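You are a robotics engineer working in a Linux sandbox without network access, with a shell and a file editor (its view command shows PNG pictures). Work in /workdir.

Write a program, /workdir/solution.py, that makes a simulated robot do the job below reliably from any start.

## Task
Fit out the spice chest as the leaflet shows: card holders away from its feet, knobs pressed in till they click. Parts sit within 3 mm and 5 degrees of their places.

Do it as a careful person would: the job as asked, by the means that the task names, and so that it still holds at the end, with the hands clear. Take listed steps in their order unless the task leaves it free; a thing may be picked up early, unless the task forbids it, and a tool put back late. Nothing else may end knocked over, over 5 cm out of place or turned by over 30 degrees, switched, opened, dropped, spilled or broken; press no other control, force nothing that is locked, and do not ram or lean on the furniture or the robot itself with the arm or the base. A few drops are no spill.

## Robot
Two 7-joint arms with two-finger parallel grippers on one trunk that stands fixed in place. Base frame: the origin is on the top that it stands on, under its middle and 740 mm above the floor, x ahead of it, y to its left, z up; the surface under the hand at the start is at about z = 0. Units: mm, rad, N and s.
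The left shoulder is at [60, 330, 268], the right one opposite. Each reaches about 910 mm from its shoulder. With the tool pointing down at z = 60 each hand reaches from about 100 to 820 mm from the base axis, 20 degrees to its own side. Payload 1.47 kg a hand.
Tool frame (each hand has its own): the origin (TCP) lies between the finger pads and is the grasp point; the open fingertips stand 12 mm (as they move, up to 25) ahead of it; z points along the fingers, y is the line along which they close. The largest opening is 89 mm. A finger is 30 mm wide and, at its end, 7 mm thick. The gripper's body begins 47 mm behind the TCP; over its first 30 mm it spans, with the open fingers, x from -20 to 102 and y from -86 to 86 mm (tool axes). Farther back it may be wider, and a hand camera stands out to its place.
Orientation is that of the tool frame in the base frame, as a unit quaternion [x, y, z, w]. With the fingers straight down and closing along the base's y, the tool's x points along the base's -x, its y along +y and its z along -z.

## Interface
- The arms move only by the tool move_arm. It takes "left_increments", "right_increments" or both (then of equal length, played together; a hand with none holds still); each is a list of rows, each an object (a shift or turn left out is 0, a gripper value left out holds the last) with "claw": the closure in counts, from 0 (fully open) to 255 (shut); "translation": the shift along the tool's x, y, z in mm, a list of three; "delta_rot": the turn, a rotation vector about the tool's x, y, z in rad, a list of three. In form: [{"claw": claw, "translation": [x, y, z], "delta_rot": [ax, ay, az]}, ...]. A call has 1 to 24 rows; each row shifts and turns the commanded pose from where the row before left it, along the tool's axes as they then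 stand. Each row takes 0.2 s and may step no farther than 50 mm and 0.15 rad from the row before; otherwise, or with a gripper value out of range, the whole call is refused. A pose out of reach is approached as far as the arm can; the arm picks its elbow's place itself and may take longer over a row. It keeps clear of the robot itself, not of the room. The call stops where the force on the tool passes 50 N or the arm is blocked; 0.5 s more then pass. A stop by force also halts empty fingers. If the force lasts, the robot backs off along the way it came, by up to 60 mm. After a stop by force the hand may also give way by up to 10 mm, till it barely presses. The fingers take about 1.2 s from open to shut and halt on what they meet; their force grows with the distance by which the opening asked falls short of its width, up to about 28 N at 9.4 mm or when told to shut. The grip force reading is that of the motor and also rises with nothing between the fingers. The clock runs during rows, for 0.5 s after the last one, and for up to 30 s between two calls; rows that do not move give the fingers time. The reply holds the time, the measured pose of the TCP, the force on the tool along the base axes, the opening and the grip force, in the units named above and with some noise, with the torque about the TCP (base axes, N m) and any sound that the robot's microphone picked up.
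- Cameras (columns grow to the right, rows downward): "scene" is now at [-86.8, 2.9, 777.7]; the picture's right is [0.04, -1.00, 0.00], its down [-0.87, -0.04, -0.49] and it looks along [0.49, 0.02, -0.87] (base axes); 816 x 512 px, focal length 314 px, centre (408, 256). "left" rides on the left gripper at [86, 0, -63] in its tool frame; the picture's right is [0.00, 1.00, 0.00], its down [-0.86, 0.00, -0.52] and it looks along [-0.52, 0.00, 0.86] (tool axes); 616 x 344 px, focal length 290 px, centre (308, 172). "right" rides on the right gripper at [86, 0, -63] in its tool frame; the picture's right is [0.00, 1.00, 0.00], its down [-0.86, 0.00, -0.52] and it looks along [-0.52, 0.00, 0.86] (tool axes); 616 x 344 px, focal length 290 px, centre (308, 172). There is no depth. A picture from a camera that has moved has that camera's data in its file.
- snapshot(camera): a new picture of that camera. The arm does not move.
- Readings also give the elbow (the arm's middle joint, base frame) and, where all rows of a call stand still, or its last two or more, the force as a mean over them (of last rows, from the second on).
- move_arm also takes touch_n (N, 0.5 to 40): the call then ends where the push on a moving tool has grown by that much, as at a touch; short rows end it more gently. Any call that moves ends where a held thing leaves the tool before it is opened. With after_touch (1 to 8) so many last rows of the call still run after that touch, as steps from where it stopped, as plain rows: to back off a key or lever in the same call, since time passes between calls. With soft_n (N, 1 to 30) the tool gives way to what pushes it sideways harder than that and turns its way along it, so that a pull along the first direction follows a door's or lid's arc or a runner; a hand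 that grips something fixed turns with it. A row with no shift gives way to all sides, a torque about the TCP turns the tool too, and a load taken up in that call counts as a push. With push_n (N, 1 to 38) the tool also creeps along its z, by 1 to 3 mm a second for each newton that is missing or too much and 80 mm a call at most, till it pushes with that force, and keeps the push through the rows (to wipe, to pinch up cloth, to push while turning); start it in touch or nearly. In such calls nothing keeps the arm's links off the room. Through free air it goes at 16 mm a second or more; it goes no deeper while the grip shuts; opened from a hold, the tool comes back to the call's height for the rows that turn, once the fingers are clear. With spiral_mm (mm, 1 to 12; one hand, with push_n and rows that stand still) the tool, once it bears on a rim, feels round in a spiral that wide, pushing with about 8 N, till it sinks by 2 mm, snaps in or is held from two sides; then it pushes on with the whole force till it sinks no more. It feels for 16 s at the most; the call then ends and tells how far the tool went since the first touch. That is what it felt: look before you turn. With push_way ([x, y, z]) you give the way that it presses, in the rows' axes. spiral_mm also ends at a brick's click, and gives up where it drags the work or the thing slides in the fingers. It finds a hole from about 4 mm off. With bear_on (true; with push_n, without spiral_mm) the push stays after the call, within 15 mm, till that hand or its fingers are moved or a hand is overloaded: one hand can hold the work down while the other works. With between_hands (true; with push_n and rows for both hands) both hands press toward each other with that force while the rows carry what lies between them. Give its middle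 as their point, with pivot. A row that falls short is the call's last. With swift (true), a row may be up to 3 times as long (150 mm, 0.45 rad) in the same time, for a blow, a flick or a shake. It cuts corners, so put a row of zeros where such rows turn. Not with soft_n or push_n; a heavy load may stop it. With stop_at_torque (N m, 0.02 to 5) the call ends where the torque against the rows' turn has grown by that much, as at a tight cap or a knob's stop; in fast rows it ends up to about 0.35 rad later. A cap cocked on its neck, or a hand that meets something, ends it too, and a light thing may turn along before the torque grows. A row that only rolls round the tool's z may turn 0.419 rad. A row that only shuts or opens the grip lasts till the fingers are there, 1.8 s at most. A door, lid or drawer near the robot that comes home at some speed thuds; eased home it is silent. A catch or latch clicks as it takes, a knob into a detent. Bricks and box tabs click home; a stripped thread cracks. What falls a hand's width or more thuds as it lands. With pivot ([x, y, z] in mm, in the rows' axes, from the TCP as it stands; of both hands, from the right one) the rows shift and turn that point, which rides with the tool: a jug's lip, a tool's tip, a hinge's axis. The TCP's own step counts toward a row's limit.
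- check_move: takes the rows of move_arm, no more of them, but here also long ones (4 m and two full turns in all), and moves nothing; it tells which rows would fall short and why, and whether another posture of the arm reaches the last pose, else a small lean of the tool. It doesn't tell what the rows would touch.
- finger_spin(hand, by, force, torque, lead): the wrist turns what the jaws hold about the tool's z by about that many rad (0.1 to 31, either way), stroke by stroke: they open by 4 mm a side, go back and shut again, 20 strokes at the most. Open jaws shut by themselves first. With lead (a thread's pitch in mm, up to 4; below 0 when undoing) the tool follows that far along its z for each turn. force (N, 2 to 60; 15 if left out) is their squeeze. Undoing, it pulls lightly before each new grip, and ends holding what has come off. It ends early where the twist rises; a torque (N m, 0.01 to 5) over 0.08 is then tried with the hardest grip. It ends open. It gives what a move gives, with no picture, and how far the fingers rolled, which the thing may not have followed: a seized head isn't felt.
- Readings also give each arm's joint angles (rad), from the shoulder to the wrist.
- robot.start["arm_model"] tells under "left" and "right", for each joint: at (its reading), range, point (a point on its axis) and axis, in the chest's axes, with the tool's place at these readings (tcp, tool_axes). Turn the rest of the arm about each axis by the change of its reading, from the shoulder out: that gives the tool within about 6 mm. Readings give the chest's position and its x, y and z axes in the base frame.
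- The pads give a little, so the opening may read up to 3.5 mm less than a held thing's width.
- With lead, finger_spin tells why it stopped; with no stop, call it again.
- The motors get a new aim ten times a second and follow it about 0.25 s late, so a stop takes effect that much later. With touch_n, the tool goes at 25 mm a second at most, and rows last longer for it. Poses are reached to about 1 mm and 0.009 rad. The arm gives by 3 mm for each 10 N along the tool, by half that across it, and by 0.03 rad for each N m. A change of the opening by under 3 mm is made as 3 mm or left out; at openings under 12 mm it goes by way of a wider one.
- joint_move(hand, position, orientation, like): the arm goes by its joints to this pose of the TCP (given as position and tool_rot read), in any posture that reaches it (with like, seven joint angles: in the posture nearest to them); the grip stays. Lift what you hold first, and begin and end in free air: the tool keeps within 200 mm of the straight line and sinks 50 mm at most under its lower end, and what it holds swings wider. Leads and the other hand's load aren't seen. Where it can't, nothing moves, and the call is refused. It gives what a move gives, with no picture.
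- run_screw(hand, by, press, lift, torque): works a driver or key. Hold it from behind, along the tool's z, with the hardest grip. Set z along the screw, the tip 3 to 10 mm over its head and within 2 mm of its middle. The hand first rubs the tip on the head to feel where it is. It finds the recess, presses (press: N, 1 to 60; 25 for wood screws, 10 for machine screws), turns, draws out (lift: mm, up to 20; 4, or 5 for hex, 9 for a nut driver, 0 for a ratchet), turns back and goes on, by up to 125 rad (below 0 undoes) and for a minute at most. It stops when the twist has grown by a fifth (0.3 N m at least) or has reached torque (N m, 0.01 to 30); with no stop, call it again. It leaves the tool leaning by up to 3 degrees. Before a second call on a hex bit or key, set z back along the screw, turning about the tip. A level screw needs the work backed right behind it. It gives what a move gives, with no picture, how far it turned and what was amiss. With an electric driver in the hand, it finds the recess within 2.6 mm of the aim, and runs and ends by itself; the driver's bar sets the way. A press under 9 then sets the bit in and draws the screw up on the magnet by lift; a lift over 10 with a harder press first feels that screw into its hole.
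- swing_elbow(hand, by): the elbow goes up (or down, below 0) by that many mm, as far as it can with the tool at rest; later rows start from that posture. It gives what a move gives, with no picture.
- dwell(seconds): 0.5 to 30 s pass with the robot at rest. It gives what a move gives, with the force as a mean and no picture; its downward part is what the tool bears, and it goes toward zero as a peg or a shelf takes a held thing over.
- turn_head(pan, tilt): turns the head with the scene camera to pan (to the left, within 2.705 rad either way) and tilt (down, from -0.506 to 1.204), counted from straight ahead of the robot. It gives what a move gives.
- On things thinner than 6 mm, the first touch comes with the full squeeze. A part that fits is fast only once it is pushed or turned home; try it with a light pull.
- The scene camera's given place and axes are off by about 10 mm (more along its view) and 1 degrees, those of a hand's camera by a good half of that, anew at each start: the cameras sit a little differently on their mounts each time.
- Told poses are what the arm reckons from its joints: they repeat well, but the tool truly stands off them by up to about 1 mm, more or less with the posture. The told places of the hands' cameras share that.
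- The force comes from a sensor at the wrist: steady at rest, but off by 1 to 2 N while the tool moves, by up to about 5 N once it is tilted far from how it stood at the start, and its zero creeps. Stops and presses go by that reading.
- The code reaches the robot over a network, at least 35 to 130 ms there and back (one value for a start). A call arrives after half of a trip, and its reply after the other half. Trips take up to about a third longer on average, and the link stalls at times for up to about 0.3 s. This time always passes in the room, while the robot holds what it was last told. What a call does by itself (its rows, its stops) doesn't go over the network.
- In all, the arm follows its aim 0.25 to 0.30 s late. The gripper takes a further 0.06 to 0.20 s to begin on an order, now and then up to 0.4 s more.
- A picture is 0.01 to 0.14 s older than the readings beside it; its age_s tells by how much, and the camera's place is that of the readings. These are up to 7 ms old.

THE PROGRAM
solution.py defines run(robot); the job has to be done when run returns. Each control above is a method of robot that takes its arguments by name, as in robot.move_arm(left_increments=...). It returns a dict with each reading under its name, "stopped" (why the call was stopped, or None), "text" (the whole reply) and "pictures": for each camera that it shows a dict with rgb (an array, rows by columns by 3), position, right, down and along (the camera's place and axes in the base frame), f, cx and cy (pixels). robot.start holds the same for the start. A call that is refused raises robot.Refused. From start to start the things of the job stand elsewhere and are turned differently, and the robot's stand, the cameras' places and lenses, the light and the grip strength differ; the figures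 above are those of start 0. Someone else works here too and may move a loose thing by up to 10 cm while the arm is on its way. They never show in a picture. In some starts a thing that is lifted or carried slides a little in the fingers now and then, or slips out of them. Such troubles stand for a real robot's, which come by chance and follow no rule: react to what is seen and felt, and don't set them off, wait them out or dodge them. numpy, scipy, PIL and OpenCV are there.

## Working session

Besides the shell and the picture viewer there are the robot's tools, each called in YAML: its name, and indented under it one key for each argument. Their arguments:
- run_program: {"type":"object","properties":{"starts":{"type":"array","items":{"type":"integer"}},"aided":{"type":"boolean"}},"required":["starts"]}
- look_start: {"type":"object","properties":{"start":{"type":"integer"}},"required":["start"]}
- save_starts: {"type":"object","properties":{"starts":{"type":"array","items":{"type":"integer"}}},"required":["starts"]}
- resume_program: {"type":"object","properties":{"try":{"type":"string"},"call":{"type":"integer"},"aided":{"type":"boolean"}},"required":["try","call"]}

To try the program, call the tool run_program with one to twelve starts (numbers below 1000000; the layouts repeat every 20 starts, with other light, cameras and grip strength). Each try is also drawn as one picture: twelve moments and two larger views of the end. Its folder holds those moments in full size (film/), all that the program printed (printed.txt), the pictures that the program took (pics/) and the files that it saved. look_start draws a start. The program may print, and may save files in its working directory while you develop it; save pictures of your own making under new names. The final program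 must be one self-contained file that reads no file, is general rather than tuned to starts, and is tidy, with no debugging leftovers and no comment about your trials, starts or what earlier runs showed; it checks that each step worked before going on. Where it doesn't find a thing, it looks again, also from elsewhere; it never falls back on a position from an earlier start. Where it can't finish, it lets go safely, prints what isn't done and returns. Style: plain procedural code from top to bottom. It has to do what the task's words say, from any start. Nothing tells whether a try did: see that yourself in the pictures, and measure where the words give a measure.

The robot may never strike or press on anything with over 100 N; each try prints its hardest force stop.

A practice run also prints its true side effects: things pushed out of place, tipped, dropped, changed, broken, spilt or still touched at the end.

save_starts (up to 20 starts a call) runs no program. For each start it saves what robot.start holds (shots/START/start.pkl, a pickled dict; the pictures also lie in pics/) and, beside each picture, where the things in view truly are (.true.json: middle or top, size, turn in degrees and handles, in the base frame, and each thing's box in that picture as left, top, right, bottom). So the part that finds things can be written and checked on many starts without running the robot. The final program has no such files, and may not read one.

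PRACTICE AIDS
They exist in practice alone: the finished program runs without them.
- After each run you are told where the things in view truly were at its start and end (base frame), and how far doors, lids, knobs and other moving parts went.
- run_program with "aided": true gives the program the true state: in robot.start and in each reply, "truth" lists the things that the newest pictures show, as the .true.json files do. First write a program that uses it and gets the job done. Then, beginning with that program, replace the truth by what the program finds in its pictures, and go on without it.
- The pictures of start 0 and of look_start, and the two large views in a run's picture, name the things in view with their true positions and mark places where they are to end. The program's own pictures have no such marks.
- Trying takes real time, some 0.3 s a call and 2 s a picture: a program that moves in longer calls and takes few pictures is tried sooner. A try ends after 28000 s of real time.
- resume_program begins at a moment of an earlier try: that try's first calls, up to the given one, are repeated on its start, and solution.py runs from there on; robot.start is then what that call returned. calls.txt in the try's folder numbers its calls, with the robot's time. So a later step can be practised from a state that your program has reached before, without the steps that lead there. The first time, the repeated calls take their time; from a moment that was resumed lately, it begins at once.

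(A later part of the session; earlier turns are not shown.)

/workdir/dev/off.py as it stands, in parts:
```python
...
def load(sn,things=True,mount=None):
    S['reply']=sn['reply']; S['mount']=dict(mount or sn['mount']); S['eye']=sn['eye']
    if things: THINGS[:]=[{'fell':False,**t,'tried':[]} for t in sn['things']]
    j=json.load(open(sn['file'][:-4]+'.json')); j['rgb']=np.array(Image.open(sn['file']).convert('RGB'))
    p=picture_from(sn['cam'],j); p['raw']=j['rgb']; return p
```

View /workdir/runs/048_start2009/film.png

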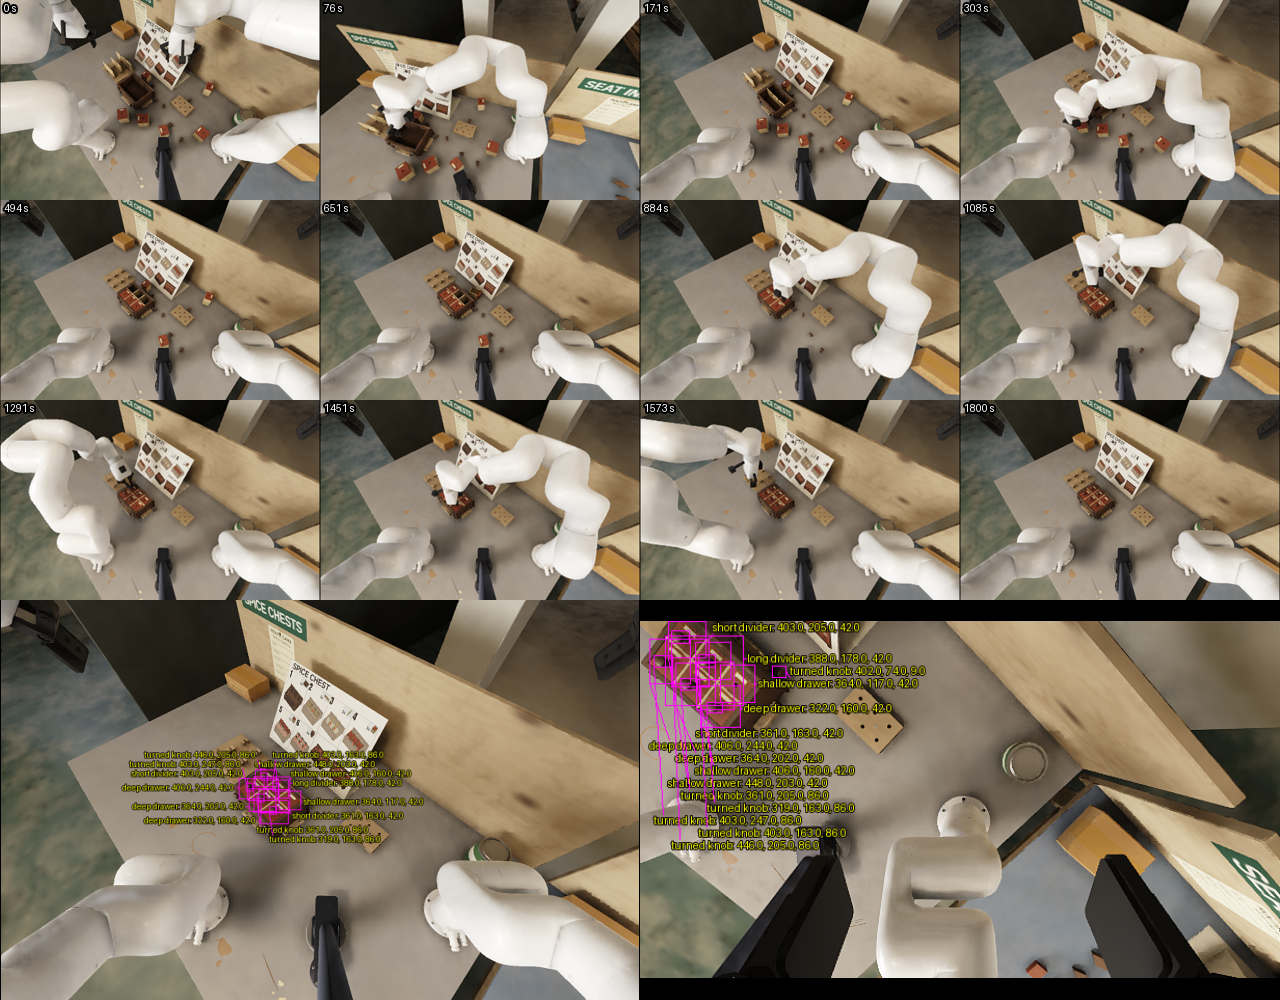

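```bash
cd /workdir; cmp solution.py dev/final_047.py && echo same; wc solution.py; ls runs/048_start2009 | head; ls runs/048_start2009/pics | tail -30; cat runs/048_start2009/printed.txt | tail -30; cat /tmp/m.py
```

```text
same
 2008 12919 98900 solution.py
calls.txt
film
film.png
pics
printed.txt
solution.py
892_right.json
892_right.png
897_left.json
897_left.png
900_left.json
900_left.png
903_left.json
903_left.png
907_right.json
907_right.png
912_left.json
912_left.png
917_right.json
917_right.png
919_right.json
919_right.png
925_left.json
925_left.png
930_right.json
930_right.png
935_left.json
935_left.png
938_left.json
938_left.png
944_right.json
944_right.png
950_left.json
950_left.png
955_right.json
955_right.png
Trying again: the shallow drawer slipped out of the fingers.
Trying again: the fingers did not get hold of the shallow drawer.
Trying again: the fingers did not get hold of the shallow drawer.
Stopped, because no knob could be brought into its place. Not fitted: knob.
import numpy as np, glob
from PIL import Image, ImageDraw
# true end poses as reported by run 047: chest (x,y,yaw); long, 2 short, 3 deep, 3 shallow (x,y,yaw; all z=42); 6 knobs (x,y; all z=86)
D={
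1002:((400,38,0),"399 48 0 369 40 90 429 40 90 340 14 0 399 14 0 459 14 0 459 74 0 340 74 0 399 74 0","459 10 340 70 459 70 340 10 399 70 399 10"),
1003:((400,38,0),"400 47 0 370 40 90 430 40 90 400 14 0 460 14 0 341 14 0 341 73 0 400 74 0 460 73 0","460 10 341 69 460 69 400 70 400 10 341 10"),
1006:((238,300,-90),"248 301 90 240 331 0 240 271 0 215 360 -90 214 240 -90 215 300 -90 274 360 -90 274 240 -90 274 301 -90","211 360 211 301 270 240 210 240 270 301 270 360"),
1007:((400,38,0),"400 48 0 370 40 90 430 40 90 460 14 0 340 14 0 400 14 0 460 74 0 400 74 0 340 74 0","400 10 400 70 460 10 340 10 340 70 460 70"),
1008:((416,221,-135),"423 214 -135 439 241 -45 396 199 -45 442 281 -135 400 239 -135 357 196 -135 399 154 -135 442 196 -135 485 238 -135","355 199 440 199 482 241 440 283 397 157 397 241"),
1011:((400,38,0),"401 48 0 371 40 90 430 40 90 341 14 0 461 14 0 400 14 0 341 74 0 401 74 0 460 74 0","341 10 460 70 401 70 461 10 341 70 400 10"),
1013:((451,185,-135),"458 178 45 474 205 -45 432 163 -45 477 245 -135 435 202 -135 392 160 -135 435 118 -135 519 202 -135 477 160 -135","517 205 390 163 432 121 432 205 474 163 474 247"),
1014:((451,185,-135),"458 179 -135 474 205 -45 432 163 -45 392 160 -135 476 245 -135 434 202 -135 519 202 -135 477 160 -135 434 118 -135","474 248 474 163 432 121 432 205 389 163 516 205"),
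1015:((451,185,-135),"458 178 -135 474 205 -45 432 163 -45 477 245 -135 435 202 -135 392 159 -135 477 160 -135 435 117 -135 519 203 -135","475 163 432 205 474 248 516 206 389 162 432 120"),
1016:((400,38,0),"400 48 0 370 40 90 430 40 90 400 14 0 340 14 0 460 14 0 340 74 0 400 74 0 460 74 0","400 10 340 70 460 10 400 70 460 70 340 10"),
1017:((400,38,0),"400 48 0 370 40 90 430 40 90 400 14 0 340 14 0 460 14 0 340 74 0 460 74 0 401 74 0","341 70 460 10 460 70 340 10 401 70 400 10"),
1019:((451,185,-135),"458 178 -135 474 205 -45 432 163 -45 392 160 -135 434 202 -135 477 245 -135 434 118 -135 477 160 -135 520 202 -135","431 205 389 163 474 247 432 121 474 163 517 205")}
G=[([(0,10)],0,180),([(-30,2),(30,2)],90,360),([(x,-24) for x in(-60,0,60)],0,360),([(x,36) for x in(-60,0,60)],0,360),([(x,y) for x in(-60,0,60) for y in(-28,32)],None,0)]
for s,(c,a,k) in D.items():
    a=np.array(a.split(),float).reshape(-1,3); k=np.c_[np.array(k.split(),float).reshape(-1,2),np.zeros(6)]; P=np.vstack([a,k]); t=np.radians(c[2])
    L=(P[:,:2]-c[:2])@np.array([[np.cos(t),-np.sin(t)],[np.sin(t),np.cos(t)]]); i=0; mm=deg=0; full=True
    for pl,yaw,per in G:
        d=np.linalg.norm(L[i:i+len(pl),None]-np.array(pl),axis=2); mm=max(mm,d.min(1).max()); full&=len(set(d.argmin(1)))==len(pl)
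        if per: deg=max(deg,np.abs((P[i:i+len(pl),2]-c[2]-yaw+per/2)%per-per/2).max())
        i+=len(pl)
    print(s,'every place filled' if full else 'MISSING','worst %.1f mm, %.0f deg'%(mm,deg))
W=Image.new('RGB',(4*450,3*420))
for n,s in enumerate(D):
    im=Image.open(sorted(glob.glob(f'runs/047_start{s}/film/*.png'))[-1]).convert('RGB'); w,h=im.size
    im=im.crop((int(w*.22),int(h*.22),int(w*.62),int(h*.82))).resize((450,420),Image.BICUBIC); ImageDraw.Draw(im).text((5,5),str(s),fill=(255,255,0)); W.paste(im,(n%4*450,n//4*420))
W.save('pics/ends047.png')
```

View /workdir/runs/048_start2009/pics/897_left.png

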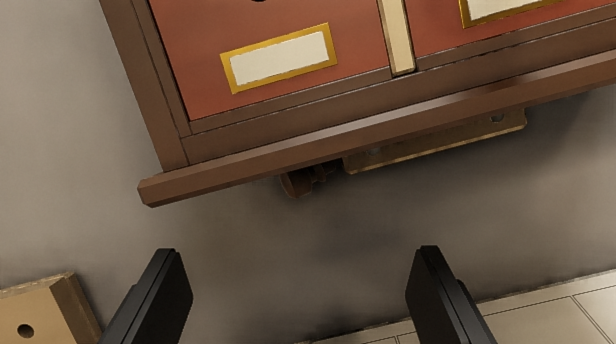

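View /workdir/runs/048_start2009/pics/890_right.png

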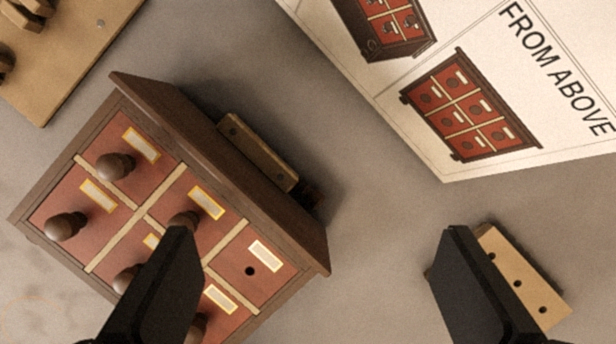

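```bash
cd /workdir; ls runs/048_start2009/film; wc -l runs/048_start2009/calls.txt; head -30 runs/048_start2009/calls.txt | cut -c1-200; ls runs/048_start2009/pics | grep png | tr '\n' ' '
```

```text
00_0s.png
01_76s.png
02_171s.png
03_303s.png
04_494s.png
05_651s.png
06_884s.png
07_1085s.png
08_1291s.png
09_1451s.png
10_1573s.png
11_1800s.png
906 runs/048_start2009/calls.txt
1 3.9 s joint_move
2 7.5 s joint_move
3 8.6 s turn_head
4 8.6 s snapshot
5 10.2 s turn_head
6 10.2 s snapshot
7 12.1 s turn_head
8 12.1 s snapshot
9 25.4 s joint_move
10 25.4 s snapshot
11 32.4 s joint_move
12 32.5 s snapshot
13 39.3 s joint_move
14 42.4 s joint_move
15 42.4 s snapshot
16 48.0 s joint_move
17 48.1 s snapshot
18 54.3 s joint_move
19 55.8 s joint_move
20 58.2 s joint_move
21 60.6 s joint_move
22 60.6 s snapshot
23 68.0 s joint_move
24 68.1 s snapshot
25 71.1 s joint_move
26 71.2 s snapshot
27 75.8 s joint_move
28 79.4 s joint_move
29 79.4 s snapshot
30 82.3 s joint_move
000_left.png 000_right.png 000_scene.png 005_scene.png 007_scene.png 009_scene.png 012_left.png 015_left.png 019_left.png 022_left.png 029_right.png 032_right.png 034_right.png 038_right.png 043_scene.png 046_left.png 050_left.png 053_scene.png 059_left.png 068_left.png 072_right.png 095_scene.png 099_left.png 109_left.png 113_right.png 138_scene.png 142_left.png 151_left.png 155_right.png 178_scene.png 181_right.png 185_right.png 194_right.png 216_scene.png 219_right.png 227_left.png 235_left.png 246_scene.png 249_left.png 256_right.png 265_right.png 284_scene.png 287_right.png 291_right.png 299_right.png 319_scene.png 323_left.png 327_left.png 336_left.png 346_scene.png 349_left.png 354_left.png 363_left.png 382_scene.png 385_left.png 392_right.png 402_scene.png 405_left.png 410_right.png 414_scene.png 419_left.png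 428_scene.png 431_right.png 438_left.png 447_left.png 466_scene.png 469_left.png 474_right.png 481_left.png 491_scene.png 494_left.png 499_right.png 506_left.png 515_left.png 526_scene.png 529_right.png 534_right.png 543_right.png 562_scene.png 565_left.png 570_right.png 574_right.png 586_right.png 594_right.png 607_scene.png 610_left.png 612_left.png 616_left.png 636_scene.png 639_left.png 644_right.png 649_right.png 659_right.png 668_right.png 681_scene.png 684_left.png 688_left.png 698_left.png 706_left.png 719_scene.png 723_left.png 725_left.png 729_left.png 748_scene.png 752_left.png 758_right.png 766_left.png 777_left.png 791_left.png 803_scene.png 807_left.png 809_left.png 813_left.png 833_scene.png 837_left.png 843_right.png 848_right.png 858_right.png 866_right.png 880_scene.png 883_left.png 887_scene.png 890_right.png 892_right.png 897_left.png 900_left.png 903_left.png 907_right.png 912_left.png 917_right.png 919_right.png 925_left.png 930_right.png 935_left.png 938_left.png 944_right.png 950_left.png 955_right.png 
```

```bash
cd /workdir; cat src/7_job.py; wc -l src/*
```

```text
# ---------------------------------------------------------------- the job

# The leaflet's steps: each part with its place in the chest, and the turns about the upright that make no difference.
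STEPS = ([("long divider", shift(0, 11, RIM), (0, 180))]
         + [("short divider", shift(x, 3, RIM), (90,)) for x in (-30, 30)]
         + [(kind, shift(x, ROWS[kind], RIM), (0,)) for kind in DRAWERS for x in COLUMNS]
         + [("knob", shift(x, ROWS[kind] + HOLE, RIM), range(0, 360, 30)) for x in sorted(COLUMNS, key=abs) for kind in DRAWERS])


def wake(robot):
    THINGS.clear()
    S.clear()
    S.update(robot=robot, reply=robot.start, clicks=0, blanks=[], doubts=[], slots=[])
    S["mount"] = {camera: np.zeros(6) for camera in HANDS + ("scene",)}
    trunk = frame_of(robot.start["chest position"], robot.start["chest axes"])
    S["arms"] = {hand: arm_chain(robot.start["arm_model"][hand], trunk) for hand in HANDS}
    S["aim"] = {hand: tool(hand) for hand in HANDS}
    S["eye"] = {hand: inv(tool(hand)) @ camera_pose(robot.start["pictures"][hand]) for hand in HANDS}


def clear_hands():
    """Sets aside whatever is held, and lifts the open hands away from the work."""
    for hand in HANDS:
        for _ in range(3):
            thing = load_of(hand)
            foot = lowest(thing["kind"], thing["pose"]) if thing else tool(hand)[2, 3] - 40
            with contextlib.suppress(Trouble):
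                if foot < CARRY - 2:
                    glide(hand, backed(tool(hand), CARRY - foot))
                if thing:
                    set_aside(thing)
        if opening(hand) < OPEN - 3 and not load_of(hand):
            set_fingers(hand, OPEN)


def recover(thing, goal):
    """Finds out where a part is after something went amiss with it. Gives it if it is in its place after all."""
    S.update({"last seen": middle_of(thing), "blanks": []})
    hopeful = near([thing["pose"][:3, 3]], goal[:3, 3], 40) and (thing["tried"] or not thing["fell"])
    if hopeful and shows_in_place(view_of(goal[:3, 3], 230, without=thing), thing, goal):
        forget(thing)
        return new_thing(thing["kind"], goal)
    if thing["fell"]:
        trace(thing)
    return None


def move_on(thing, goals):
    """Brings a loose part into the chest, or first to a better place on the bench. Tells if it is in."""
    thing["sure"] = False
    hand, how, pose, in_chest = plan(thing, goals)
    log("PLAN", thing["kind"], hand, in_chest, S["plan cost"], thing["pose"][:3, 3], thing["pose"][2, :3], "->", *(() if pose is None else (pose[:3, 3], pose[2, :3])), "lean", round(np.degrees(np.arccos(-(thing["pose"] @ how["pose"])[2, 2].clip(-1, 1)))), "width", how["width"]) #D
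    take(thing, hand, how)
    if pose is None:
        pose, in_chest = hand_over(thing, goals), True
    if in_chest:
        put_in(thing, pose)
    else:
        put_down(thing, pose)
        thing.update(tried=[], fails=0, score=1.0)
        clear_hands()
    return in_chest


def fit_part(kind, place, spins):
    """Gets one part into its place, and begins again where something goes amiss."""
    goals, amiss = [of_kind("chest")[0]["pose"] @ place @ turn("z", spin) for spin in spins], None
    for _ in range(20):
        thing, amiss = amiss, None
        try:
            thing = thing and recover(thing, goals[0])
            if not thing:
                glance(kind)
                thing = find(kind)
                if not thing:
                    break
                if not move_on(thing, goals):
                    continue
            press_home(thing)
            thing["done"] = True
            log("DONE", kind) #D
            return
        except Trouble as trouble:
            print(f"Trying again: {trouble}.")
            log("TROUBLE", trouble) #D
            clear_hands()
            if thing:
                thing["fails"] += 1
                amiss = thing
    raise Trouble(f"no {kind} could be brought into its place")


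def run(robot):
    wake(robot)
    steps = list(STEPS)
    try:
        survey()
        read_rack()
        while steps:
            fit_part(*steps[0])
            steps.pop(0)
        print("The chest is fitted out.")
    except Trouble as trouble:
        print(f"Stopped, because {trouble}. Not fitted: {', '.join(step[0] for step in steps)}.")
        log("STOPPED", trouble) #D
    with contextlib.suppress(Trouble):
        clear_hands()
        for hand in HANDS:
            park(hand)
   221 src/1_base.py
   162 src/2_world.py
   228 src/3_motion.py
   380 src/4_vision.py
   467 src/5_finding.py
   473 src/6_handling.py
   111 src/7_job.py
  2042 total
```

View /workdir/runs/048_start2009/film.png

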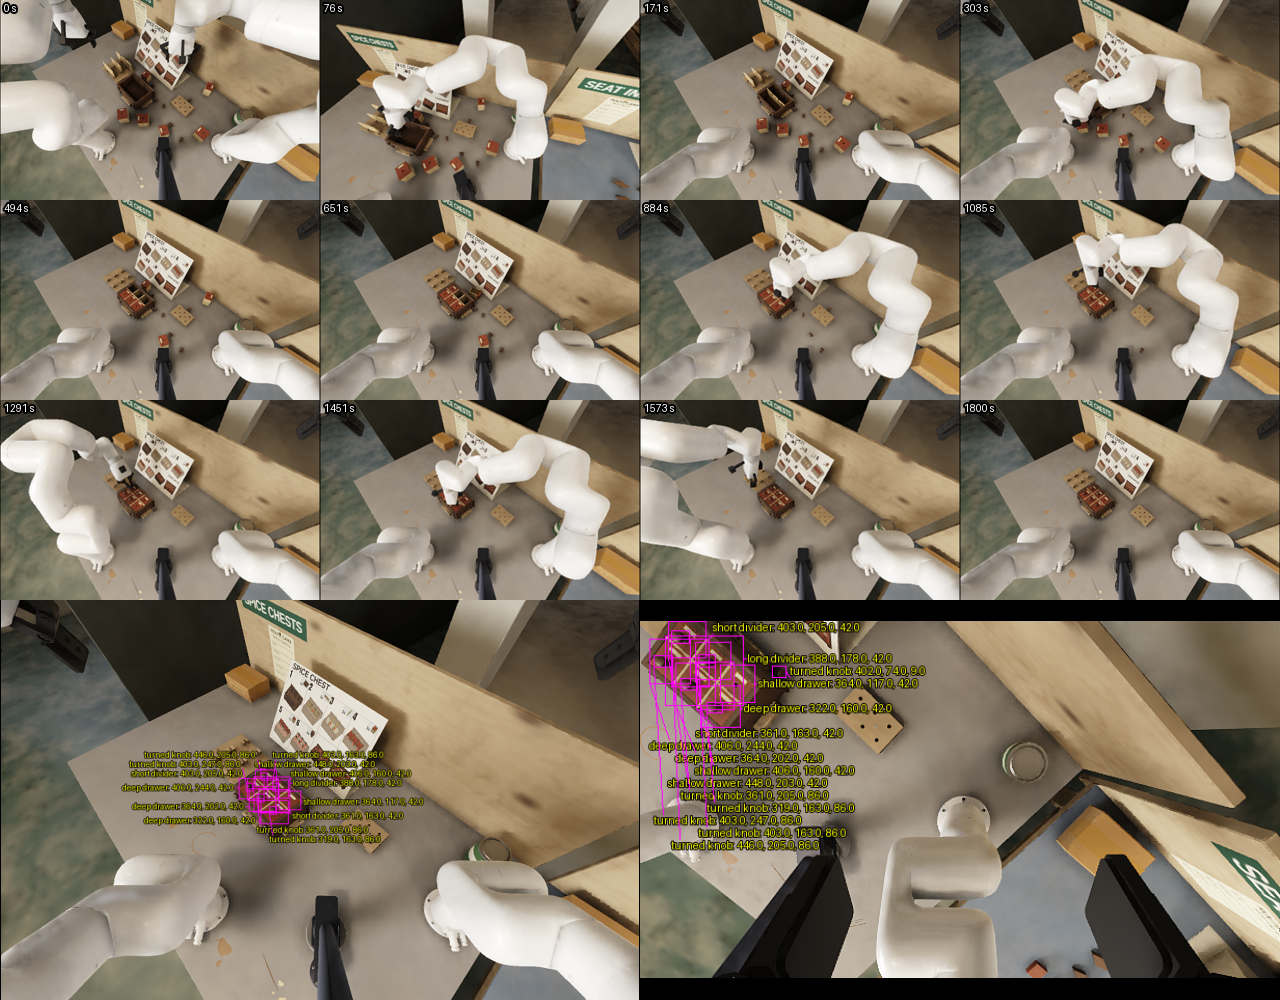

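```bash
cd /workdir; cat > /tmp/when.py <<'E'
import json,glob,numpy as np
from PIL import Image,ImageDraw
T=[]
for f in sorted(glob.glob('runs/048_start2009/pics/*.json')):
    if 'true' in f: continue
    j=json.load(open(f)); 
    if not T: print(list(j))
    j=j.get('camera',j) if isinstance(j.get('camera'),dict) else j
    p=np.array(j['position']);R=np.array([j['right'],j['down'],j['along']])
    def px(x):
        c=R@(np.array(x)-p); return np.array([j['cx']+j['f']*c[0]/c[2],j['cy']+j['f']*c[1]/c[2]]),c[2]
    m,d=px((425,77,9))
    im=Image.open(f[:-5]+'.png').convert('RGB')
    if d<50 or not(20<m[0]<im.width-20 and 20<m[1]<im.height-20): continue
    r=j['f']*70/d
    c=im.crop((int(m[0]-r),int(m[1]-r),int(m[0]+r),int(m[1]+r))).resize((160,160),Image.BICUBIC)
    c=Image.fromarray((255*(np.array(c)/255)**.7).astype('uint8'))
    D=ImageDraw.Draw(c);D.text((2,2),f.split('/')[-1][:-5],fill=(255,255,0))
    T.append(c)
n=10
W=Image.new('RGB',(160*n,160*((len(T)+n-1)//n)))
for i,c in enumerate(T): W.paste(c,(i%n*160,i//n*160))
W.save('pics/when2009.png');print(len(T))
E
python3 /tmp/when.py; cat src/5_finding.py
```

```text
['position', 'right', 'down', 'along', 'f', 'cx', 'cy', 'age_s']
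78


# ---------------------------------------------------------------- finding things

HEAD_VIEWS = ((0.0, 1.0), (0.5, 0.9), (-0.5, 0.9))
LOOSE = np.array([6, 6, 4, 0.02, 0.02, 0.05])   # how far a pose may give where the camera is in doubt
SURE = 0.62                                     # the least score of a true match


def view_of(point, distance, hands=HANDS, earlier=(), without=None, across=None, slope=60):
    """Takes a hand picture of a point from about this slope, from another side than the earlier pictures.

    If asked, it looks across a given direction. The other arm parks, unless it holds a part.
    """
    leans = [(0, 0), (20, 0), (-20, 0), (0, 20), (0, -20), (30, 0), (30, 25), (30, -25), (-40, 0), (0, 40), (0, -40), (-80, 0)]
    options = []
    for hand in hands:
        eye, busy = S["eye"][hand] @ twist(S["mount"][hand]), load_of(OTHER[hand])
        poses = np.array([turn("z", yaw) @ turn("y", pitch) @ turn("x", roll) @ DOWN
                          for yaw in range(0, 360, 30) for pitch, roll in leans])
        poses[:, :3, 3] = point - apply(poses @ eye, [[0, 0, distance]])[:, 0]
        cameras, solids = poses @ eye, obstacles(hand, other=joints(OTHER[hand]) if busy else PARKED)
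        q, cost = reach(hand, poses, solids)
        cost[clearance(carried(poses, hand_balls(opening(hand))), solids) < 25] = np.inf
        cost += (np.maximum(np.abs(np.degrees(np.arcsin(-cameras[:, 2, 2])) - slope) - 8, 0) / 10
                 + 0.15 * np.abs(q - joints(hand)).max(1) + 1.5 * (1 + poses[:, 2, 2]))
        for picture in earlier:
            cost += 4 * np.exp(-np.linalg.norm(rotation_vector(inv(picture["pose"]) @ cameras), axis=1) ** 2)
        if across is not None:
            cost += 4 * (unit(cameras[:, :2, 2]) @ unit(across[:2])) ** 2
        around = point + 12 * np.array([[1, 0, 0], [-1, 0, 0], [0, 1, 0], [0, -1, 0]])
        screens = hiders({"robot": hand_solids(OTHER[hand]) if busy else []}, without)
        for k in np.argsort(cost)[:30]:
            hidden = 1 - unhidden(cameras[k, :3, 3], around, screens).mean()
            options.append((cost[k] + 4 * hidden, hand, q[k], poses[k]))
    for cost, hand, q, pose in sorted(options, key=lambda option: option[0])[:4]:
        if np.isfinite(cost):
            with contextlib.suppress(Trouble):
                if not load_of(OTHER[hand]):
                    park(OTHER[hand])
                travel(hand, q, pose)
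                return look(hand)
            log("   view failed") #D
    raise Trouble("no view of that place")


def head_view(pan, tilt):
    for hand in HANDS:
        park(hand)
    order("turn_head", pan=pan, tilt=tilt)
    return look("scene")


def near(places, point, distance):
    return [place for place in places if np.linalg.norm(place[:2] - point[:2]) < distance]


def find_fixture(picture, kind):
    """Looks for the chest, or for one of the things that stand round it. Gives score, share shown and pose."""
    solids = hiders(picture)
    chest = next((thing["pose"] for thing in of_kind("chest")), None)
    if kind == "chest":
        places = near(patches(picture, colour_of(picture, "dark"), 60, 130, solids), np.zeros(2), 750)[:3]
        guesses = [(turns(shift(*place[:2]), range(0, 180, 10)), 36) for place in places]
    elif kind == "leaflet":
        to_board = shift(*chest[:3, 3]) @ turn("z", heading(of_kind("back board")[0]["pose"]))
        guesses = [([pose @ turn("x", 62) for pose in turns(to_board @ shift(x, y), range(-12, 13, 3))], 36)
                   for x in range(-210, 211, 70) for y in (170, 240)]
    else:
        kind, height, size = ("full rack", 30, 120) if kind == "rack" else (kind, 18, 70)
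        places = near(patches(picture, colour_of(picture, "wood"), height, size, solids), chest[:3, 3], 500)[:8]
        guesses = [(turns(shift(*place[:2]), heading(chest) + np.array([0, 90])), 0.45 * size) for place in places]
    matches = [match_near(picture, kind, poses, span, solids) for poses, span in guesses]
    return max(matches, key=lambda match: match[0], default=(0.0, 0.0, None))


def board_signs(picture, frame, ahead):
    """How clearly the back board's foot, and its top, show at each distance ahead in a frame.

    At its foot the bench's grey gives way to wood, and along its top the wood ends.
    """
    signs = np.zeros((2, len(ahead)))
    for top, height in enumerate(SHAPES["back board"][0][4:6]):
        grid = apply(frame, np.dstack(np.meshgrid(np.arange(-700, 701, 20), ahead, [height])))
        at = pixels(picture, apply(inv(picture["pose"]), grid))
        shows = within(picture, at) & unhidden(picture["pose"][:3, 3], grid.reshape(-1, 3), hiders(picture)).reshape(at.shape[:2])
        bench, wood = (sample(colour_of(picture, colour), at) * shows for colour in ("grey", "wood"))
        light = sample(np.log(picture["rgb"].mean(2) + 10), at)
        for k in range(6, len(ahead) - 20):
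            if top:
                edge = ramp(np.abs(light[k - 2:k + 3].mean(0) - light[k + 6:k + 11].mean(0)), 0.1, 0.4)
                signs[top, k] = (wood[k - 6:k].mean(0) * shows[k + 10] * edge).sum()
            else:
                signs[top, k] = (bench[k - 6:k].mean(0) * wood[k:k + 6].mean(0) * wood[k:k + 20].mean(0)).sum()
    return signs


def note_board(pictures):
    """The back board stands square to the chest, on one of its four sides."""
    forget(*of_kind("back board"))
    frames, ahead = turns(of_kind("chest")[0]["pose"], range(0, 360, 90)), np.arange(280, 640, 4)
    signs = np.array([sum(board_signs(picture, frame, ahead) for picture in pictures).prod(0) for frame in frames])
    side, k = np.unravel_index(signs.argmax(), signs.shape)
    log("board", signs.max(1), ahead[k]) #D
    new_thing("back board", frames[side] @ shift(y=ahead[k]))


def note_fixtures(pictures):
    """Takes the first clear match for each of the standing things, or else the best that any picture gives.

    The back board tells on which side the leaflet stands, and is measured again once it is known what that hides.
    """
    for kind in ("chest", "leaflet", "rack", "block"):
        if not of_kind(kind):
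            best = (0.0, 0.0, None)
            for picture in pictures:
                if best[0] < SURE + 0.1:
                    best = max(best, find_fixture(picture, kind), key=lambda match: match[0])
                    log("fixture", kind, best[0], best[1], None if best[2] is None else (best[2][:3, 3], round(heading(best[2]), 1))) #D
            if best[0] < SURE - 0.15:
                raise Trouble(f"no {kind} is in sight")
            new_thing(kind, best[2])
        if kind in ("chest", "leaflet"):
            note_board(pictures)
    for y in RACK_SLOTS:
        new_thing("short divider", of_kind("rack")[0]["pose"] @ shift(0, y, RIM))


def along_sight(picture, place, height):
    """The point at a height that shows where the place does."""
    eye = picture["pose"][:3, 3]
    return eye + (place - eye) * (eye[2] - height) / (eye[2] - place[2])


def floors(picture, place, height):
    """The heights of the tops on which a thing of this height may lie, on the line of sight to a place."""
    found = [0.0]
    for kind, top in (("chest", RIM), ("block", 18.0), ("rack", 6.0)):
        for thing in of_kind(kind):
            x, y, _ = apply(inv(thing["pose"]), along_sight(picture, place, top + height))
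            left, right, front, back = SHAPES[kind][0][:4]
            inside = min(x - left, right - x, y - front, back - y)
            if inside > 14 * (kind == "chest"):
                found = [top] + found * bool(inside < 25 or kind == "chest")
    return found


def recognise(picture, kinds, place, span, solids, rests=slice(1)):
    """Matches for a part of these kinds at rest with its middle in line with a place: score, pose and kind of each."""
    found = []
    for kind in kinds:
        rounds = []
        for rest in [resting(kind, tipped) for tipped in RESTS[kind][rests]]:
            height, sector = apply(rest, MIDDLE[kind])[2], 90 if kind == "knob" else 180
            for floor, first in itertools.product(floors(picture, place, height), range(0, 360, sector)):
                spot = shift(*along_sight(picture, place, floor + height)[:2], floor)
                rounds.append([spot @ turn("z", yaw) @ rest for yaw in range(first, first + sector, 12)])
        for block in of_kind("block") * (kind == "knob"):
            rounds += [[block["pose"] @ shift(*hole)] for hole in BLOCK_HOLES
                       if near([apply(block["pose"], hole)], along_sight(picture, place, 32), span + 6)]
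        for poses in rounds:
            score, _, pose = match_near(picture, kind, poses, span if len(poses) > 1 else 4, solids)
            found.append((score - oddness(kind, pose), pose, kind))
    return found


def oddness(kind, pose):
    """A match must be clearly better to count for a part that lies in an unusual way."""
    if kind == "knob":
        return 0.08 * (pose[2, 2] < 0)
    return 0.03 * (pose[2, 2] < 1 - 1e-7) + 0.03 * (np.abs(pose[2, :3]).max() < 1 - 1e-7)


def likeliest(matches):
    return max(matches, key=lambda match: match[0], default=(0.0, None, None))


def on_bench(place):
    """Whether a part can be at this place: near enough to the work, and not where the robot stands."""
    shoulders = [arm["shoulder"] for arm in S["arms"].values()]
    return (near([place], of_kind("chest")[0]["pose"][:3, 3], 680) and near(shoulders, place, 900)
            and not near(shoulders, place, 88) and clearance_of(place, obstacles("left")[1:2]) > 5)


def note_parts(picture, kinds, rests=slice(1)):
    """Adds the knobs or the upright drawers that the picture shows and that are not known yet."""
    solids = hiders(picture)
    if kinds == DRAWERS:
        span, places = 14, [place - 33 * UP for place in patches(picture, colour_of(picture, "red"), 70, 45, solids, 0.35)]
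    else:
        span, places = 6, list(patches(picture, colour_of(picture, "brown"), 10, 18, solids, 0.35))
        places += [apply(block["pose"], hole) + KNOB_HEAD * UP for block in of_kind("block") for hole in BLOCK_HOLES]
        if rests.stop is None:
            on_top = patches(picture, colour_of(picture, "brown"), RIM + 10, 18, solids)
            places += near(on_top, of_kind("chest")[0]["pose"][:3, 3], 110)
    for place in list(filter(on_bench, places))[:30]:
        solids = hiders(picture)
        if unhidden(picture["pose"][:3, 3], place[None], solids)[0] and not near(S["blanks"], place, 2.5 * span):
            score, pose, kind = likeliest(recognise(picture, kinds, place, span, solids, rests))
            if score > 0.55: log("   part?", kind, score, place, pose[:3, 3], pose[2, :3]) #D
            if score > SURE:
                new_thing(kind, pose)["score"] = score


def clearance_of(point, solids):
    return clearance(np.r_[point, 0][None, None], solids, 200)[0]


def note_clutter(picture):
    """Takes whatever else is big and stands near the work for an obstacle."""
    forget(*of_kind("clutter"))
    places = patches(picture, colour_of(picture, "other"), 0, 80, hiders(picture), 0.3)
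    for place in near(places, of_kind("chest")[0]["pose"][:3, 3], 800):
        new_thing("clutter", shift(*along_sight(picture, place, 45)[:2]))


def locate_chest(picture, pose):
    """Where the chest seems to be in one picture: the share of its edges that were found, and its pose."""
    solids = hiders(picture, of_kind("chest")[0])
    best = (0.0, pose)
    for height in (0, 4, -4, 8, -8, 12, -12, 17, -17, 22, -22, 27, -27):
        if best[0] < 0.8:
            guesses = [shift(x, y, height) @ pose for x in (-52, 0, 52) for y in (-52, 0, 52)]
            guess = match_near(picture, "chest", guesses, 28, solids)[2]
            best = max(best, refine(picture, "chest", guess, solids, LOOSE)[::-1], key=lambda match: match[0])
    return best


def correct_camera(camera, pictures, poses, free):
    """Finds how a camera really sits on its mount, from the chest, which seemed to be at the poses, and the fingers.

    The unknowns are the mount, the chest's pose and, for each picture, the arm's small error. Gives the share
    of the edges that then lie in place.
    """
    chest, count = of_kind("chest")[0], len(pictures)
    give = np.r_[np.array([5, 5, 8, 0.012, 0.012, 0.012]) * (1 if camera in HANDS else 1.8), free,
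                 np.tile([0.2, 0.2, 0.2, 0.0006, 0.0006, 0.0006], count)]
    corners = list(itertools.product((-98, 98), (-65, 71), (0, RIM)))

    def seen(k, x):
        return inv(pictures[k]["told"] @ twist(x[:6] + x[12 + 6 * k:18 + 6 * k])) @ nudged(chest["pose"], x[6:12])

    def misses(x):
        return np.concatenate([x] + [(pixels(picture, apply(seen(k, x * give), corners))
                                      - pixels(picture, apply(inv(picture["pose"]) @ poses[k], corners))).ravel() * 2
                                     for k, picture in enumerate(pictures)])

    rough = least_squares(misses, np.zeros(len(give)), loss="soft_l1", max_nfev=30).x * give
    views = [(picture, "chest", hiders(picture, chest), lambda x, k=k: seen(k, rough + x)) for k, picture in enumerate(pictures)]
    if camera in HANDS:
        views += [(picture, "fingers", [], lambda x: inv(S["eye"][camera] @ twist((rough + x)[:6]))) for picture in pictures]
    x, share = fit(views, give, (4, 3, 2.5, 2, 1.5))
    log("camera", camera, (rough + x)[:6] * [1, 1, 1, 100, 100, 100], "chest", (rough + x)[6:12] * [1, 1, 1, 57, 57, 57], "share", share) #D
    S["mount"][camera], chest["pose"] = (rough + x)[:6], nudged(chest["pose"], (rough + x)[6:12])
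    return share


def calibrate(hand, first):
    """Looks at the chest from several sides, till the pictures agree. The first hand also tells at which end its feet are."""
    chest, pictures, matches = of_kind("chest")[0], [], []
    ways = [chest["pose"], chest["pose"] @ shift(y=6) @ turn("z", 180)][:1 + first]
    for distance in (280, 240, 240, 240, 280, 320, 260, 300):
        try:
            pictures.append(view_of(apply(ways[0], [0, 0, 60]), distance, [hand], pictures, chest))
        except Trouble:
            continue
        found = [locate_chest(pictures[-1], pose) for pose in ways]
        log("   chest view", hand, np.array([f[0] for f in found]), np.array([f[1][2, 3] for f in found])) #D
        if max(share for share, _ in found) > 0.7:
            matches.append((pictures[-1], found))
        if len(matches) >= (4 if len(pictures) < 7 else 2):
            way = np.argmax(np.sum([[share for share, _ in found] for _, found in matches], 0))
            chest["pose"] = ways[way]
            if correct_camera(hand, [picture for picture, _ in matches], [found[way][1] for _, found in matches],
                              PLANAR if first else PLANAR / 25) > 0.7:
                return
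    raise Trouble(f"the {hand} hand's camera does not show the chest")


def read_rack():
    """Tells which divider stands in each slot of the rack, and which way round."""
    rack, pictures = of_kind("rack")[0], []
    ways = (("long divider", 0), ("short divider", 0), ("short divider", 180))
    dividers = of_kind(*DIVIDERS)
    votes, fits = np.zeros((len(dividers), 3)), [(0.0, thing["pose"]) for thing in dividers]
    while len(pictures) < 2 or (len(pictures) < 4 and np.diff(np.sort(votes))[:, 1].min() < 0.08):
        pictures.append(view_of(apply(rack["pose"], [0, 0, 40]), 250, HANDS, pictures, rack, rack["pose"][:3, 0]))
        for k, thing in enumerate(dividers):
            solids = hiders(pictures[-1], thing)
            found = [match_near(pictures[-1], kind, turns(thing["pose"], [angle]), 16, solids) + (angle,) for kind, angle in ways]
            score, _, pose, angle = max(found, key=lambda match: match[0])
            thing["pose"] = pose @ turn("z", -angle)
            fits[k] = max(fits[k], (score, thing["pose"]), key=lambda match: match[0])
            votes[k] += [scores(pictures[-1], kind, thing["pose"] @ turn("z", angle), solids)[0][0] for kind, angle in ways]
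    log("rack", votes.ravel() / len(pictures)) #D
    for thing, vote, (score, pose) in zip(dividers, votes, fits):
        kind, angle = ways[vote.argmax()]
        thing.update(kind=kind, pose=pose @ turn("z", angle), sure=True)
        S["slots"] += turns(pose, (0, 180))
        if score < SURE:
            forget(thing)


def survey():
    """Finds the chest and all round it, and learns how the cameras sit."""
    pictures = [head_view(pan, tilt) for pan, tilt in HEAD_VIEWS]
    note_fixtures(pictures)
    chest = of_kind("chest")[0]
    for k, hand in enumerate(sorted(HANDS, key=lambda hand: apart(chest["pose"], shift(*S["arms"][hand]["shoulder"]))[0])):
        calibrate(hand, k == 0)
    pictures[0] = head_view(*HEAD_VIEWS[0])
    correct_camera("scene", pictures[:1], [locate_chest(pictures[0], chest["pose"])[1]], PLANAR / 100)
    for picture in pictures:
        picture["pose"] = picture["told"] @ twist(S["mount"]["scene"])
    THINGS[:] = [chest]
    note_fixtures(pictures)


def missing(kind):
    """How many parts like this one are not accounted for."""
    known = sum(thing["done"] or thing["score"] > 0.72 for thing in of_kind(*family(kind)))
    return sum(COUNTS[one] for one in family(kind)) - known


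def glance(kind):
    """Brings the list of the loose parts up to date from a picture of the whole bench."""
    S["bench"] = picture = head_view(*HEAD_VIEWS[0])
    for thing in loose(*DRAWERS, "knob"):
        solids = hiders(picture, thing)
        score, shown, _ = match_near(picture, thing["kind"], [thing["pose"]], 4, solids)
        if score < SURE - 0.05 and shown > 0.7:
            log("   gone", thing["kind"], score, shown, thing["pose"][:3, 3]) #D
            forget(thing)
    if missing(DRAWERS[0]) > 0:
        note_parts(picture, DRAWERS)
    if kind == "knob" and missing(kind) > 0:
        note_parts(picture, (kind,))
    note_clutter(picture)


def note_neighbours(picture, thing):
    """Corrects the places of the things round a part from a close picture of it."""
    for other in of_kind("block") + loose(*DRAWERS, "knob"):
        if other is not thing and near([other["pose"][:3, 3]], middle_of(thing), 140):
            score, shown, pose = match_near(picture, other["kind"], [other["pose"]], 8, hiders(picture, other))
            if score > 0.75 and shown > 0.7:
                other["pose"] = pose


def inspect(thing):
    """Takes a close look at a loose part, in doubt from several sides, and corrects what is known of it."""
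    kinds, place, knob = family(thing["kind"]), middle_of(thing), thing["kind"] == "knob"
    across = thing["pose"][:3, 0] if thing["kind"] in DIVIDERS else None
    pictures, screens, found, best = [], [], [], likeliest([])

    def agreement(pose, kind):
        """How well a pose agrees with all the pictures, each weighted by how much of the part it shows."""
        views = list(zip(pictures, screens))
        return np.average([search(picture, kind, [pose], 3, solids)[0] for picture, solids in views],
                          weights=[0.05 + scores(picture, kind, pose, solids)[1][0] for picture, solids in views])

    def rated(matches):
        return [(agreement(pose, kind) - oddness(kind, pose), pose, kind) for _, pose, kind in matches]

    for distance in (150, 150, 180, 220) if knob else (210, 250, 250, 300):
        try:
            pictures.append(view_of(place, distance, HANDS, pictures, thing, across, slope=68))
        except Trouble:
            continue
        note_neighbours(pictures[-1], thing)
        screens.append(hiders(pictures[-1], thing))
        found += recognise(pictures[-1], kinds, place, 20, screens[-1], slice(None if knob else 1))
        found = rated(sorted(found, key=lambda match: -match[0])[:8])
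        if not knob and len(pictures) > 1 and likeliest(found)[0] < 0.78:
            found += rated([(0, pose, kind) for kind in kinds for pose in tumbled(pictures, screens, kind, place)])
            _, pose, kind = likeliest(found)
            found += rated(recognise(pictures[-1], [kind], apply(pose, MIDDLE[kind]), 6, screens[-1], slice(None)))
        best = likeliest(found)
        log("inspect", thing["kind"], "->", best[2], best[0], best[1][:3, 3], best[1][2, :3], round(heading(best[1]))) #D
        rival = likeliest([match for match in found if abs(match[1][2, 2] - best[1][2, 2]) > 0.5])[0]
        enough = (max(0.8, rival + 0.12), 0.76, 0)[len(pictures) - 1]
        if best[0] > enough or (best[0] < SURE - 0.06 and (knob or len(pictures) > 1)):
            break
    if best[0] > SURE + 0.04:
        thing.update(score=best[0], pose=best[1], kind=best[2], sure=True)
        forget(*[one for one in of_kind("clutter") if near([one["pose"][:3, 3]], middle_of(thing), 60)])
    else:
        S["blanks"].append(place)
        S["doubts"].append(best)
        forget(thing)
    return thing["sure"]


def follow_up(picture, kind, places):
    """Looks closely for a missing part at places where a picture shows something that nothing known accounts for."""
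    size = 10 if kind == "knob" else 30
    for place in places:
        place = along_sight(picture, place, floors(picture, place, size)[0] + size)
        if missing(kind) > 0 and on_bench(place) and not near(S["blanks"], place, 2 * size):
            thing = new_thing(kind, shift(*place) @ inv(shift(*MIDDLE[kind])))
            thing["score"] = 0.0
            if inspect(thing):
                return


def trace(thing):
    """Looks for a part that has fallen: where the bench looks different now, and where it was taken from."""
    kind, before = thing["kind"], S["bench"]
    glance(kind)
    picture = S["bench"]
    change = ramp(np.abs(np.log((picture["rgb"] + 10) / (before["rgb"] + 10))).max(2), 0.1, 0.25)
    change *= 1 - colour_of(picture, "grey")
    solids = picture["robot"] + [one for other in loose(*COUNTS) for one in solids_of(other["kind"], other["pose"])]
    places = list(patches(picture, change, 0, 18 if kind == "knob" else 60, solids, 0.3))
    log("   changes", places) #D
    follow_up(picture, kind, places[:3] + [apply(thing["home"], MIDDLE[kind])] * (kind != "knob"))


def searching_views(around):
    """Pictures of the bench, first with the head, then with the hands, beginning where the head cannot see."""
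    chest = of_kind("chest")[0]["pose"][:3, 3]
    spots = np.array(list(itertools.product(range(0, 950, 25), range(-600, 601, 25), [10.0])))
    room = clearance(np.c_[spots, np.zeros(len(spots))][:, None], obstacles("left")[1:])
    spots = spots[(room > 12) & (np.linalg.norm(spots - chest, axis=1) < 600)]
    for board in of_kind("back board"):
        spots = spots[apply(inv(board["pose"]), spots)[:, 1] < 0]

    def shown(picture):
        return (within(picture, pixels(picture, apply(inv(picture["pose"]), spots)), 25)
                & unhidden(picture["pose"][:3, 3], spots, hiders(picture), 8.0))

    picture, S["blanks"] = head_view(*HEAD_VIEWS[0]), []
    spots = spots[np.argsort(np.linalg.norm(spots - around, axis=1) + 250 * shown(picture))]
    yield picture
    for _ in range(16):
        if len(spots):
            try:
                picture = view_of(spots[0], 280, slope=70)
            except Trouble:
                spots = spots[np.linalg.norm(spots - spots[0], axis=1) > 80]
                continue
            far = np.linalg.norm(spots - picture["pose"][:3, 3], axis=1) > 450
            spots = spots[(far | ~shown(picture)) & (np.linalg.norm(spots - spots[0], axis=1) > 30)]
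            yield picture


def find(kind):
    """A loose part of this kind, seen from close by. Searches the bench if none is known.

    If that fails, gives the best of the doubtful matches, for the fingers to try, or else None.
    """
    around = S.get("last seen", of_kind("chest")[0]["pose"][:3, 3])
    views, S["doubts"] = searching_views(around), []
    while True:
        for thing in sorted(loose(*family(kind)), key=lambda thing: (thing["kind"] != kind, thing["fails"], -thing["score"])):
            if (thing["sure"] or inspect(thing)) and thing["kind"] == kind:
                return thing
        picture = next(views, None)
        if picture is None:
            score, pose, _ = likeliest([doubt for doubt in S["doubts"] if doubt[2] == kind])
            log("doubtful", kind, score) #D
            return new_thing(kind, pose) if score > SURE - 0.04 else None
        if kind not in DIVIDERS:
            note_parts(picture, family(kind), slice(None if kind == "knob" else 1))
        if kind != "knob" and not loose(kind):
            places = patches(picture, colour_of(picture, "other"), 0, 60, hiders(picture), 0.45)
            follow_up(picture, kind, sorted(places, key=lambda place: np.linalg.norm(place - around))[:2])
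```

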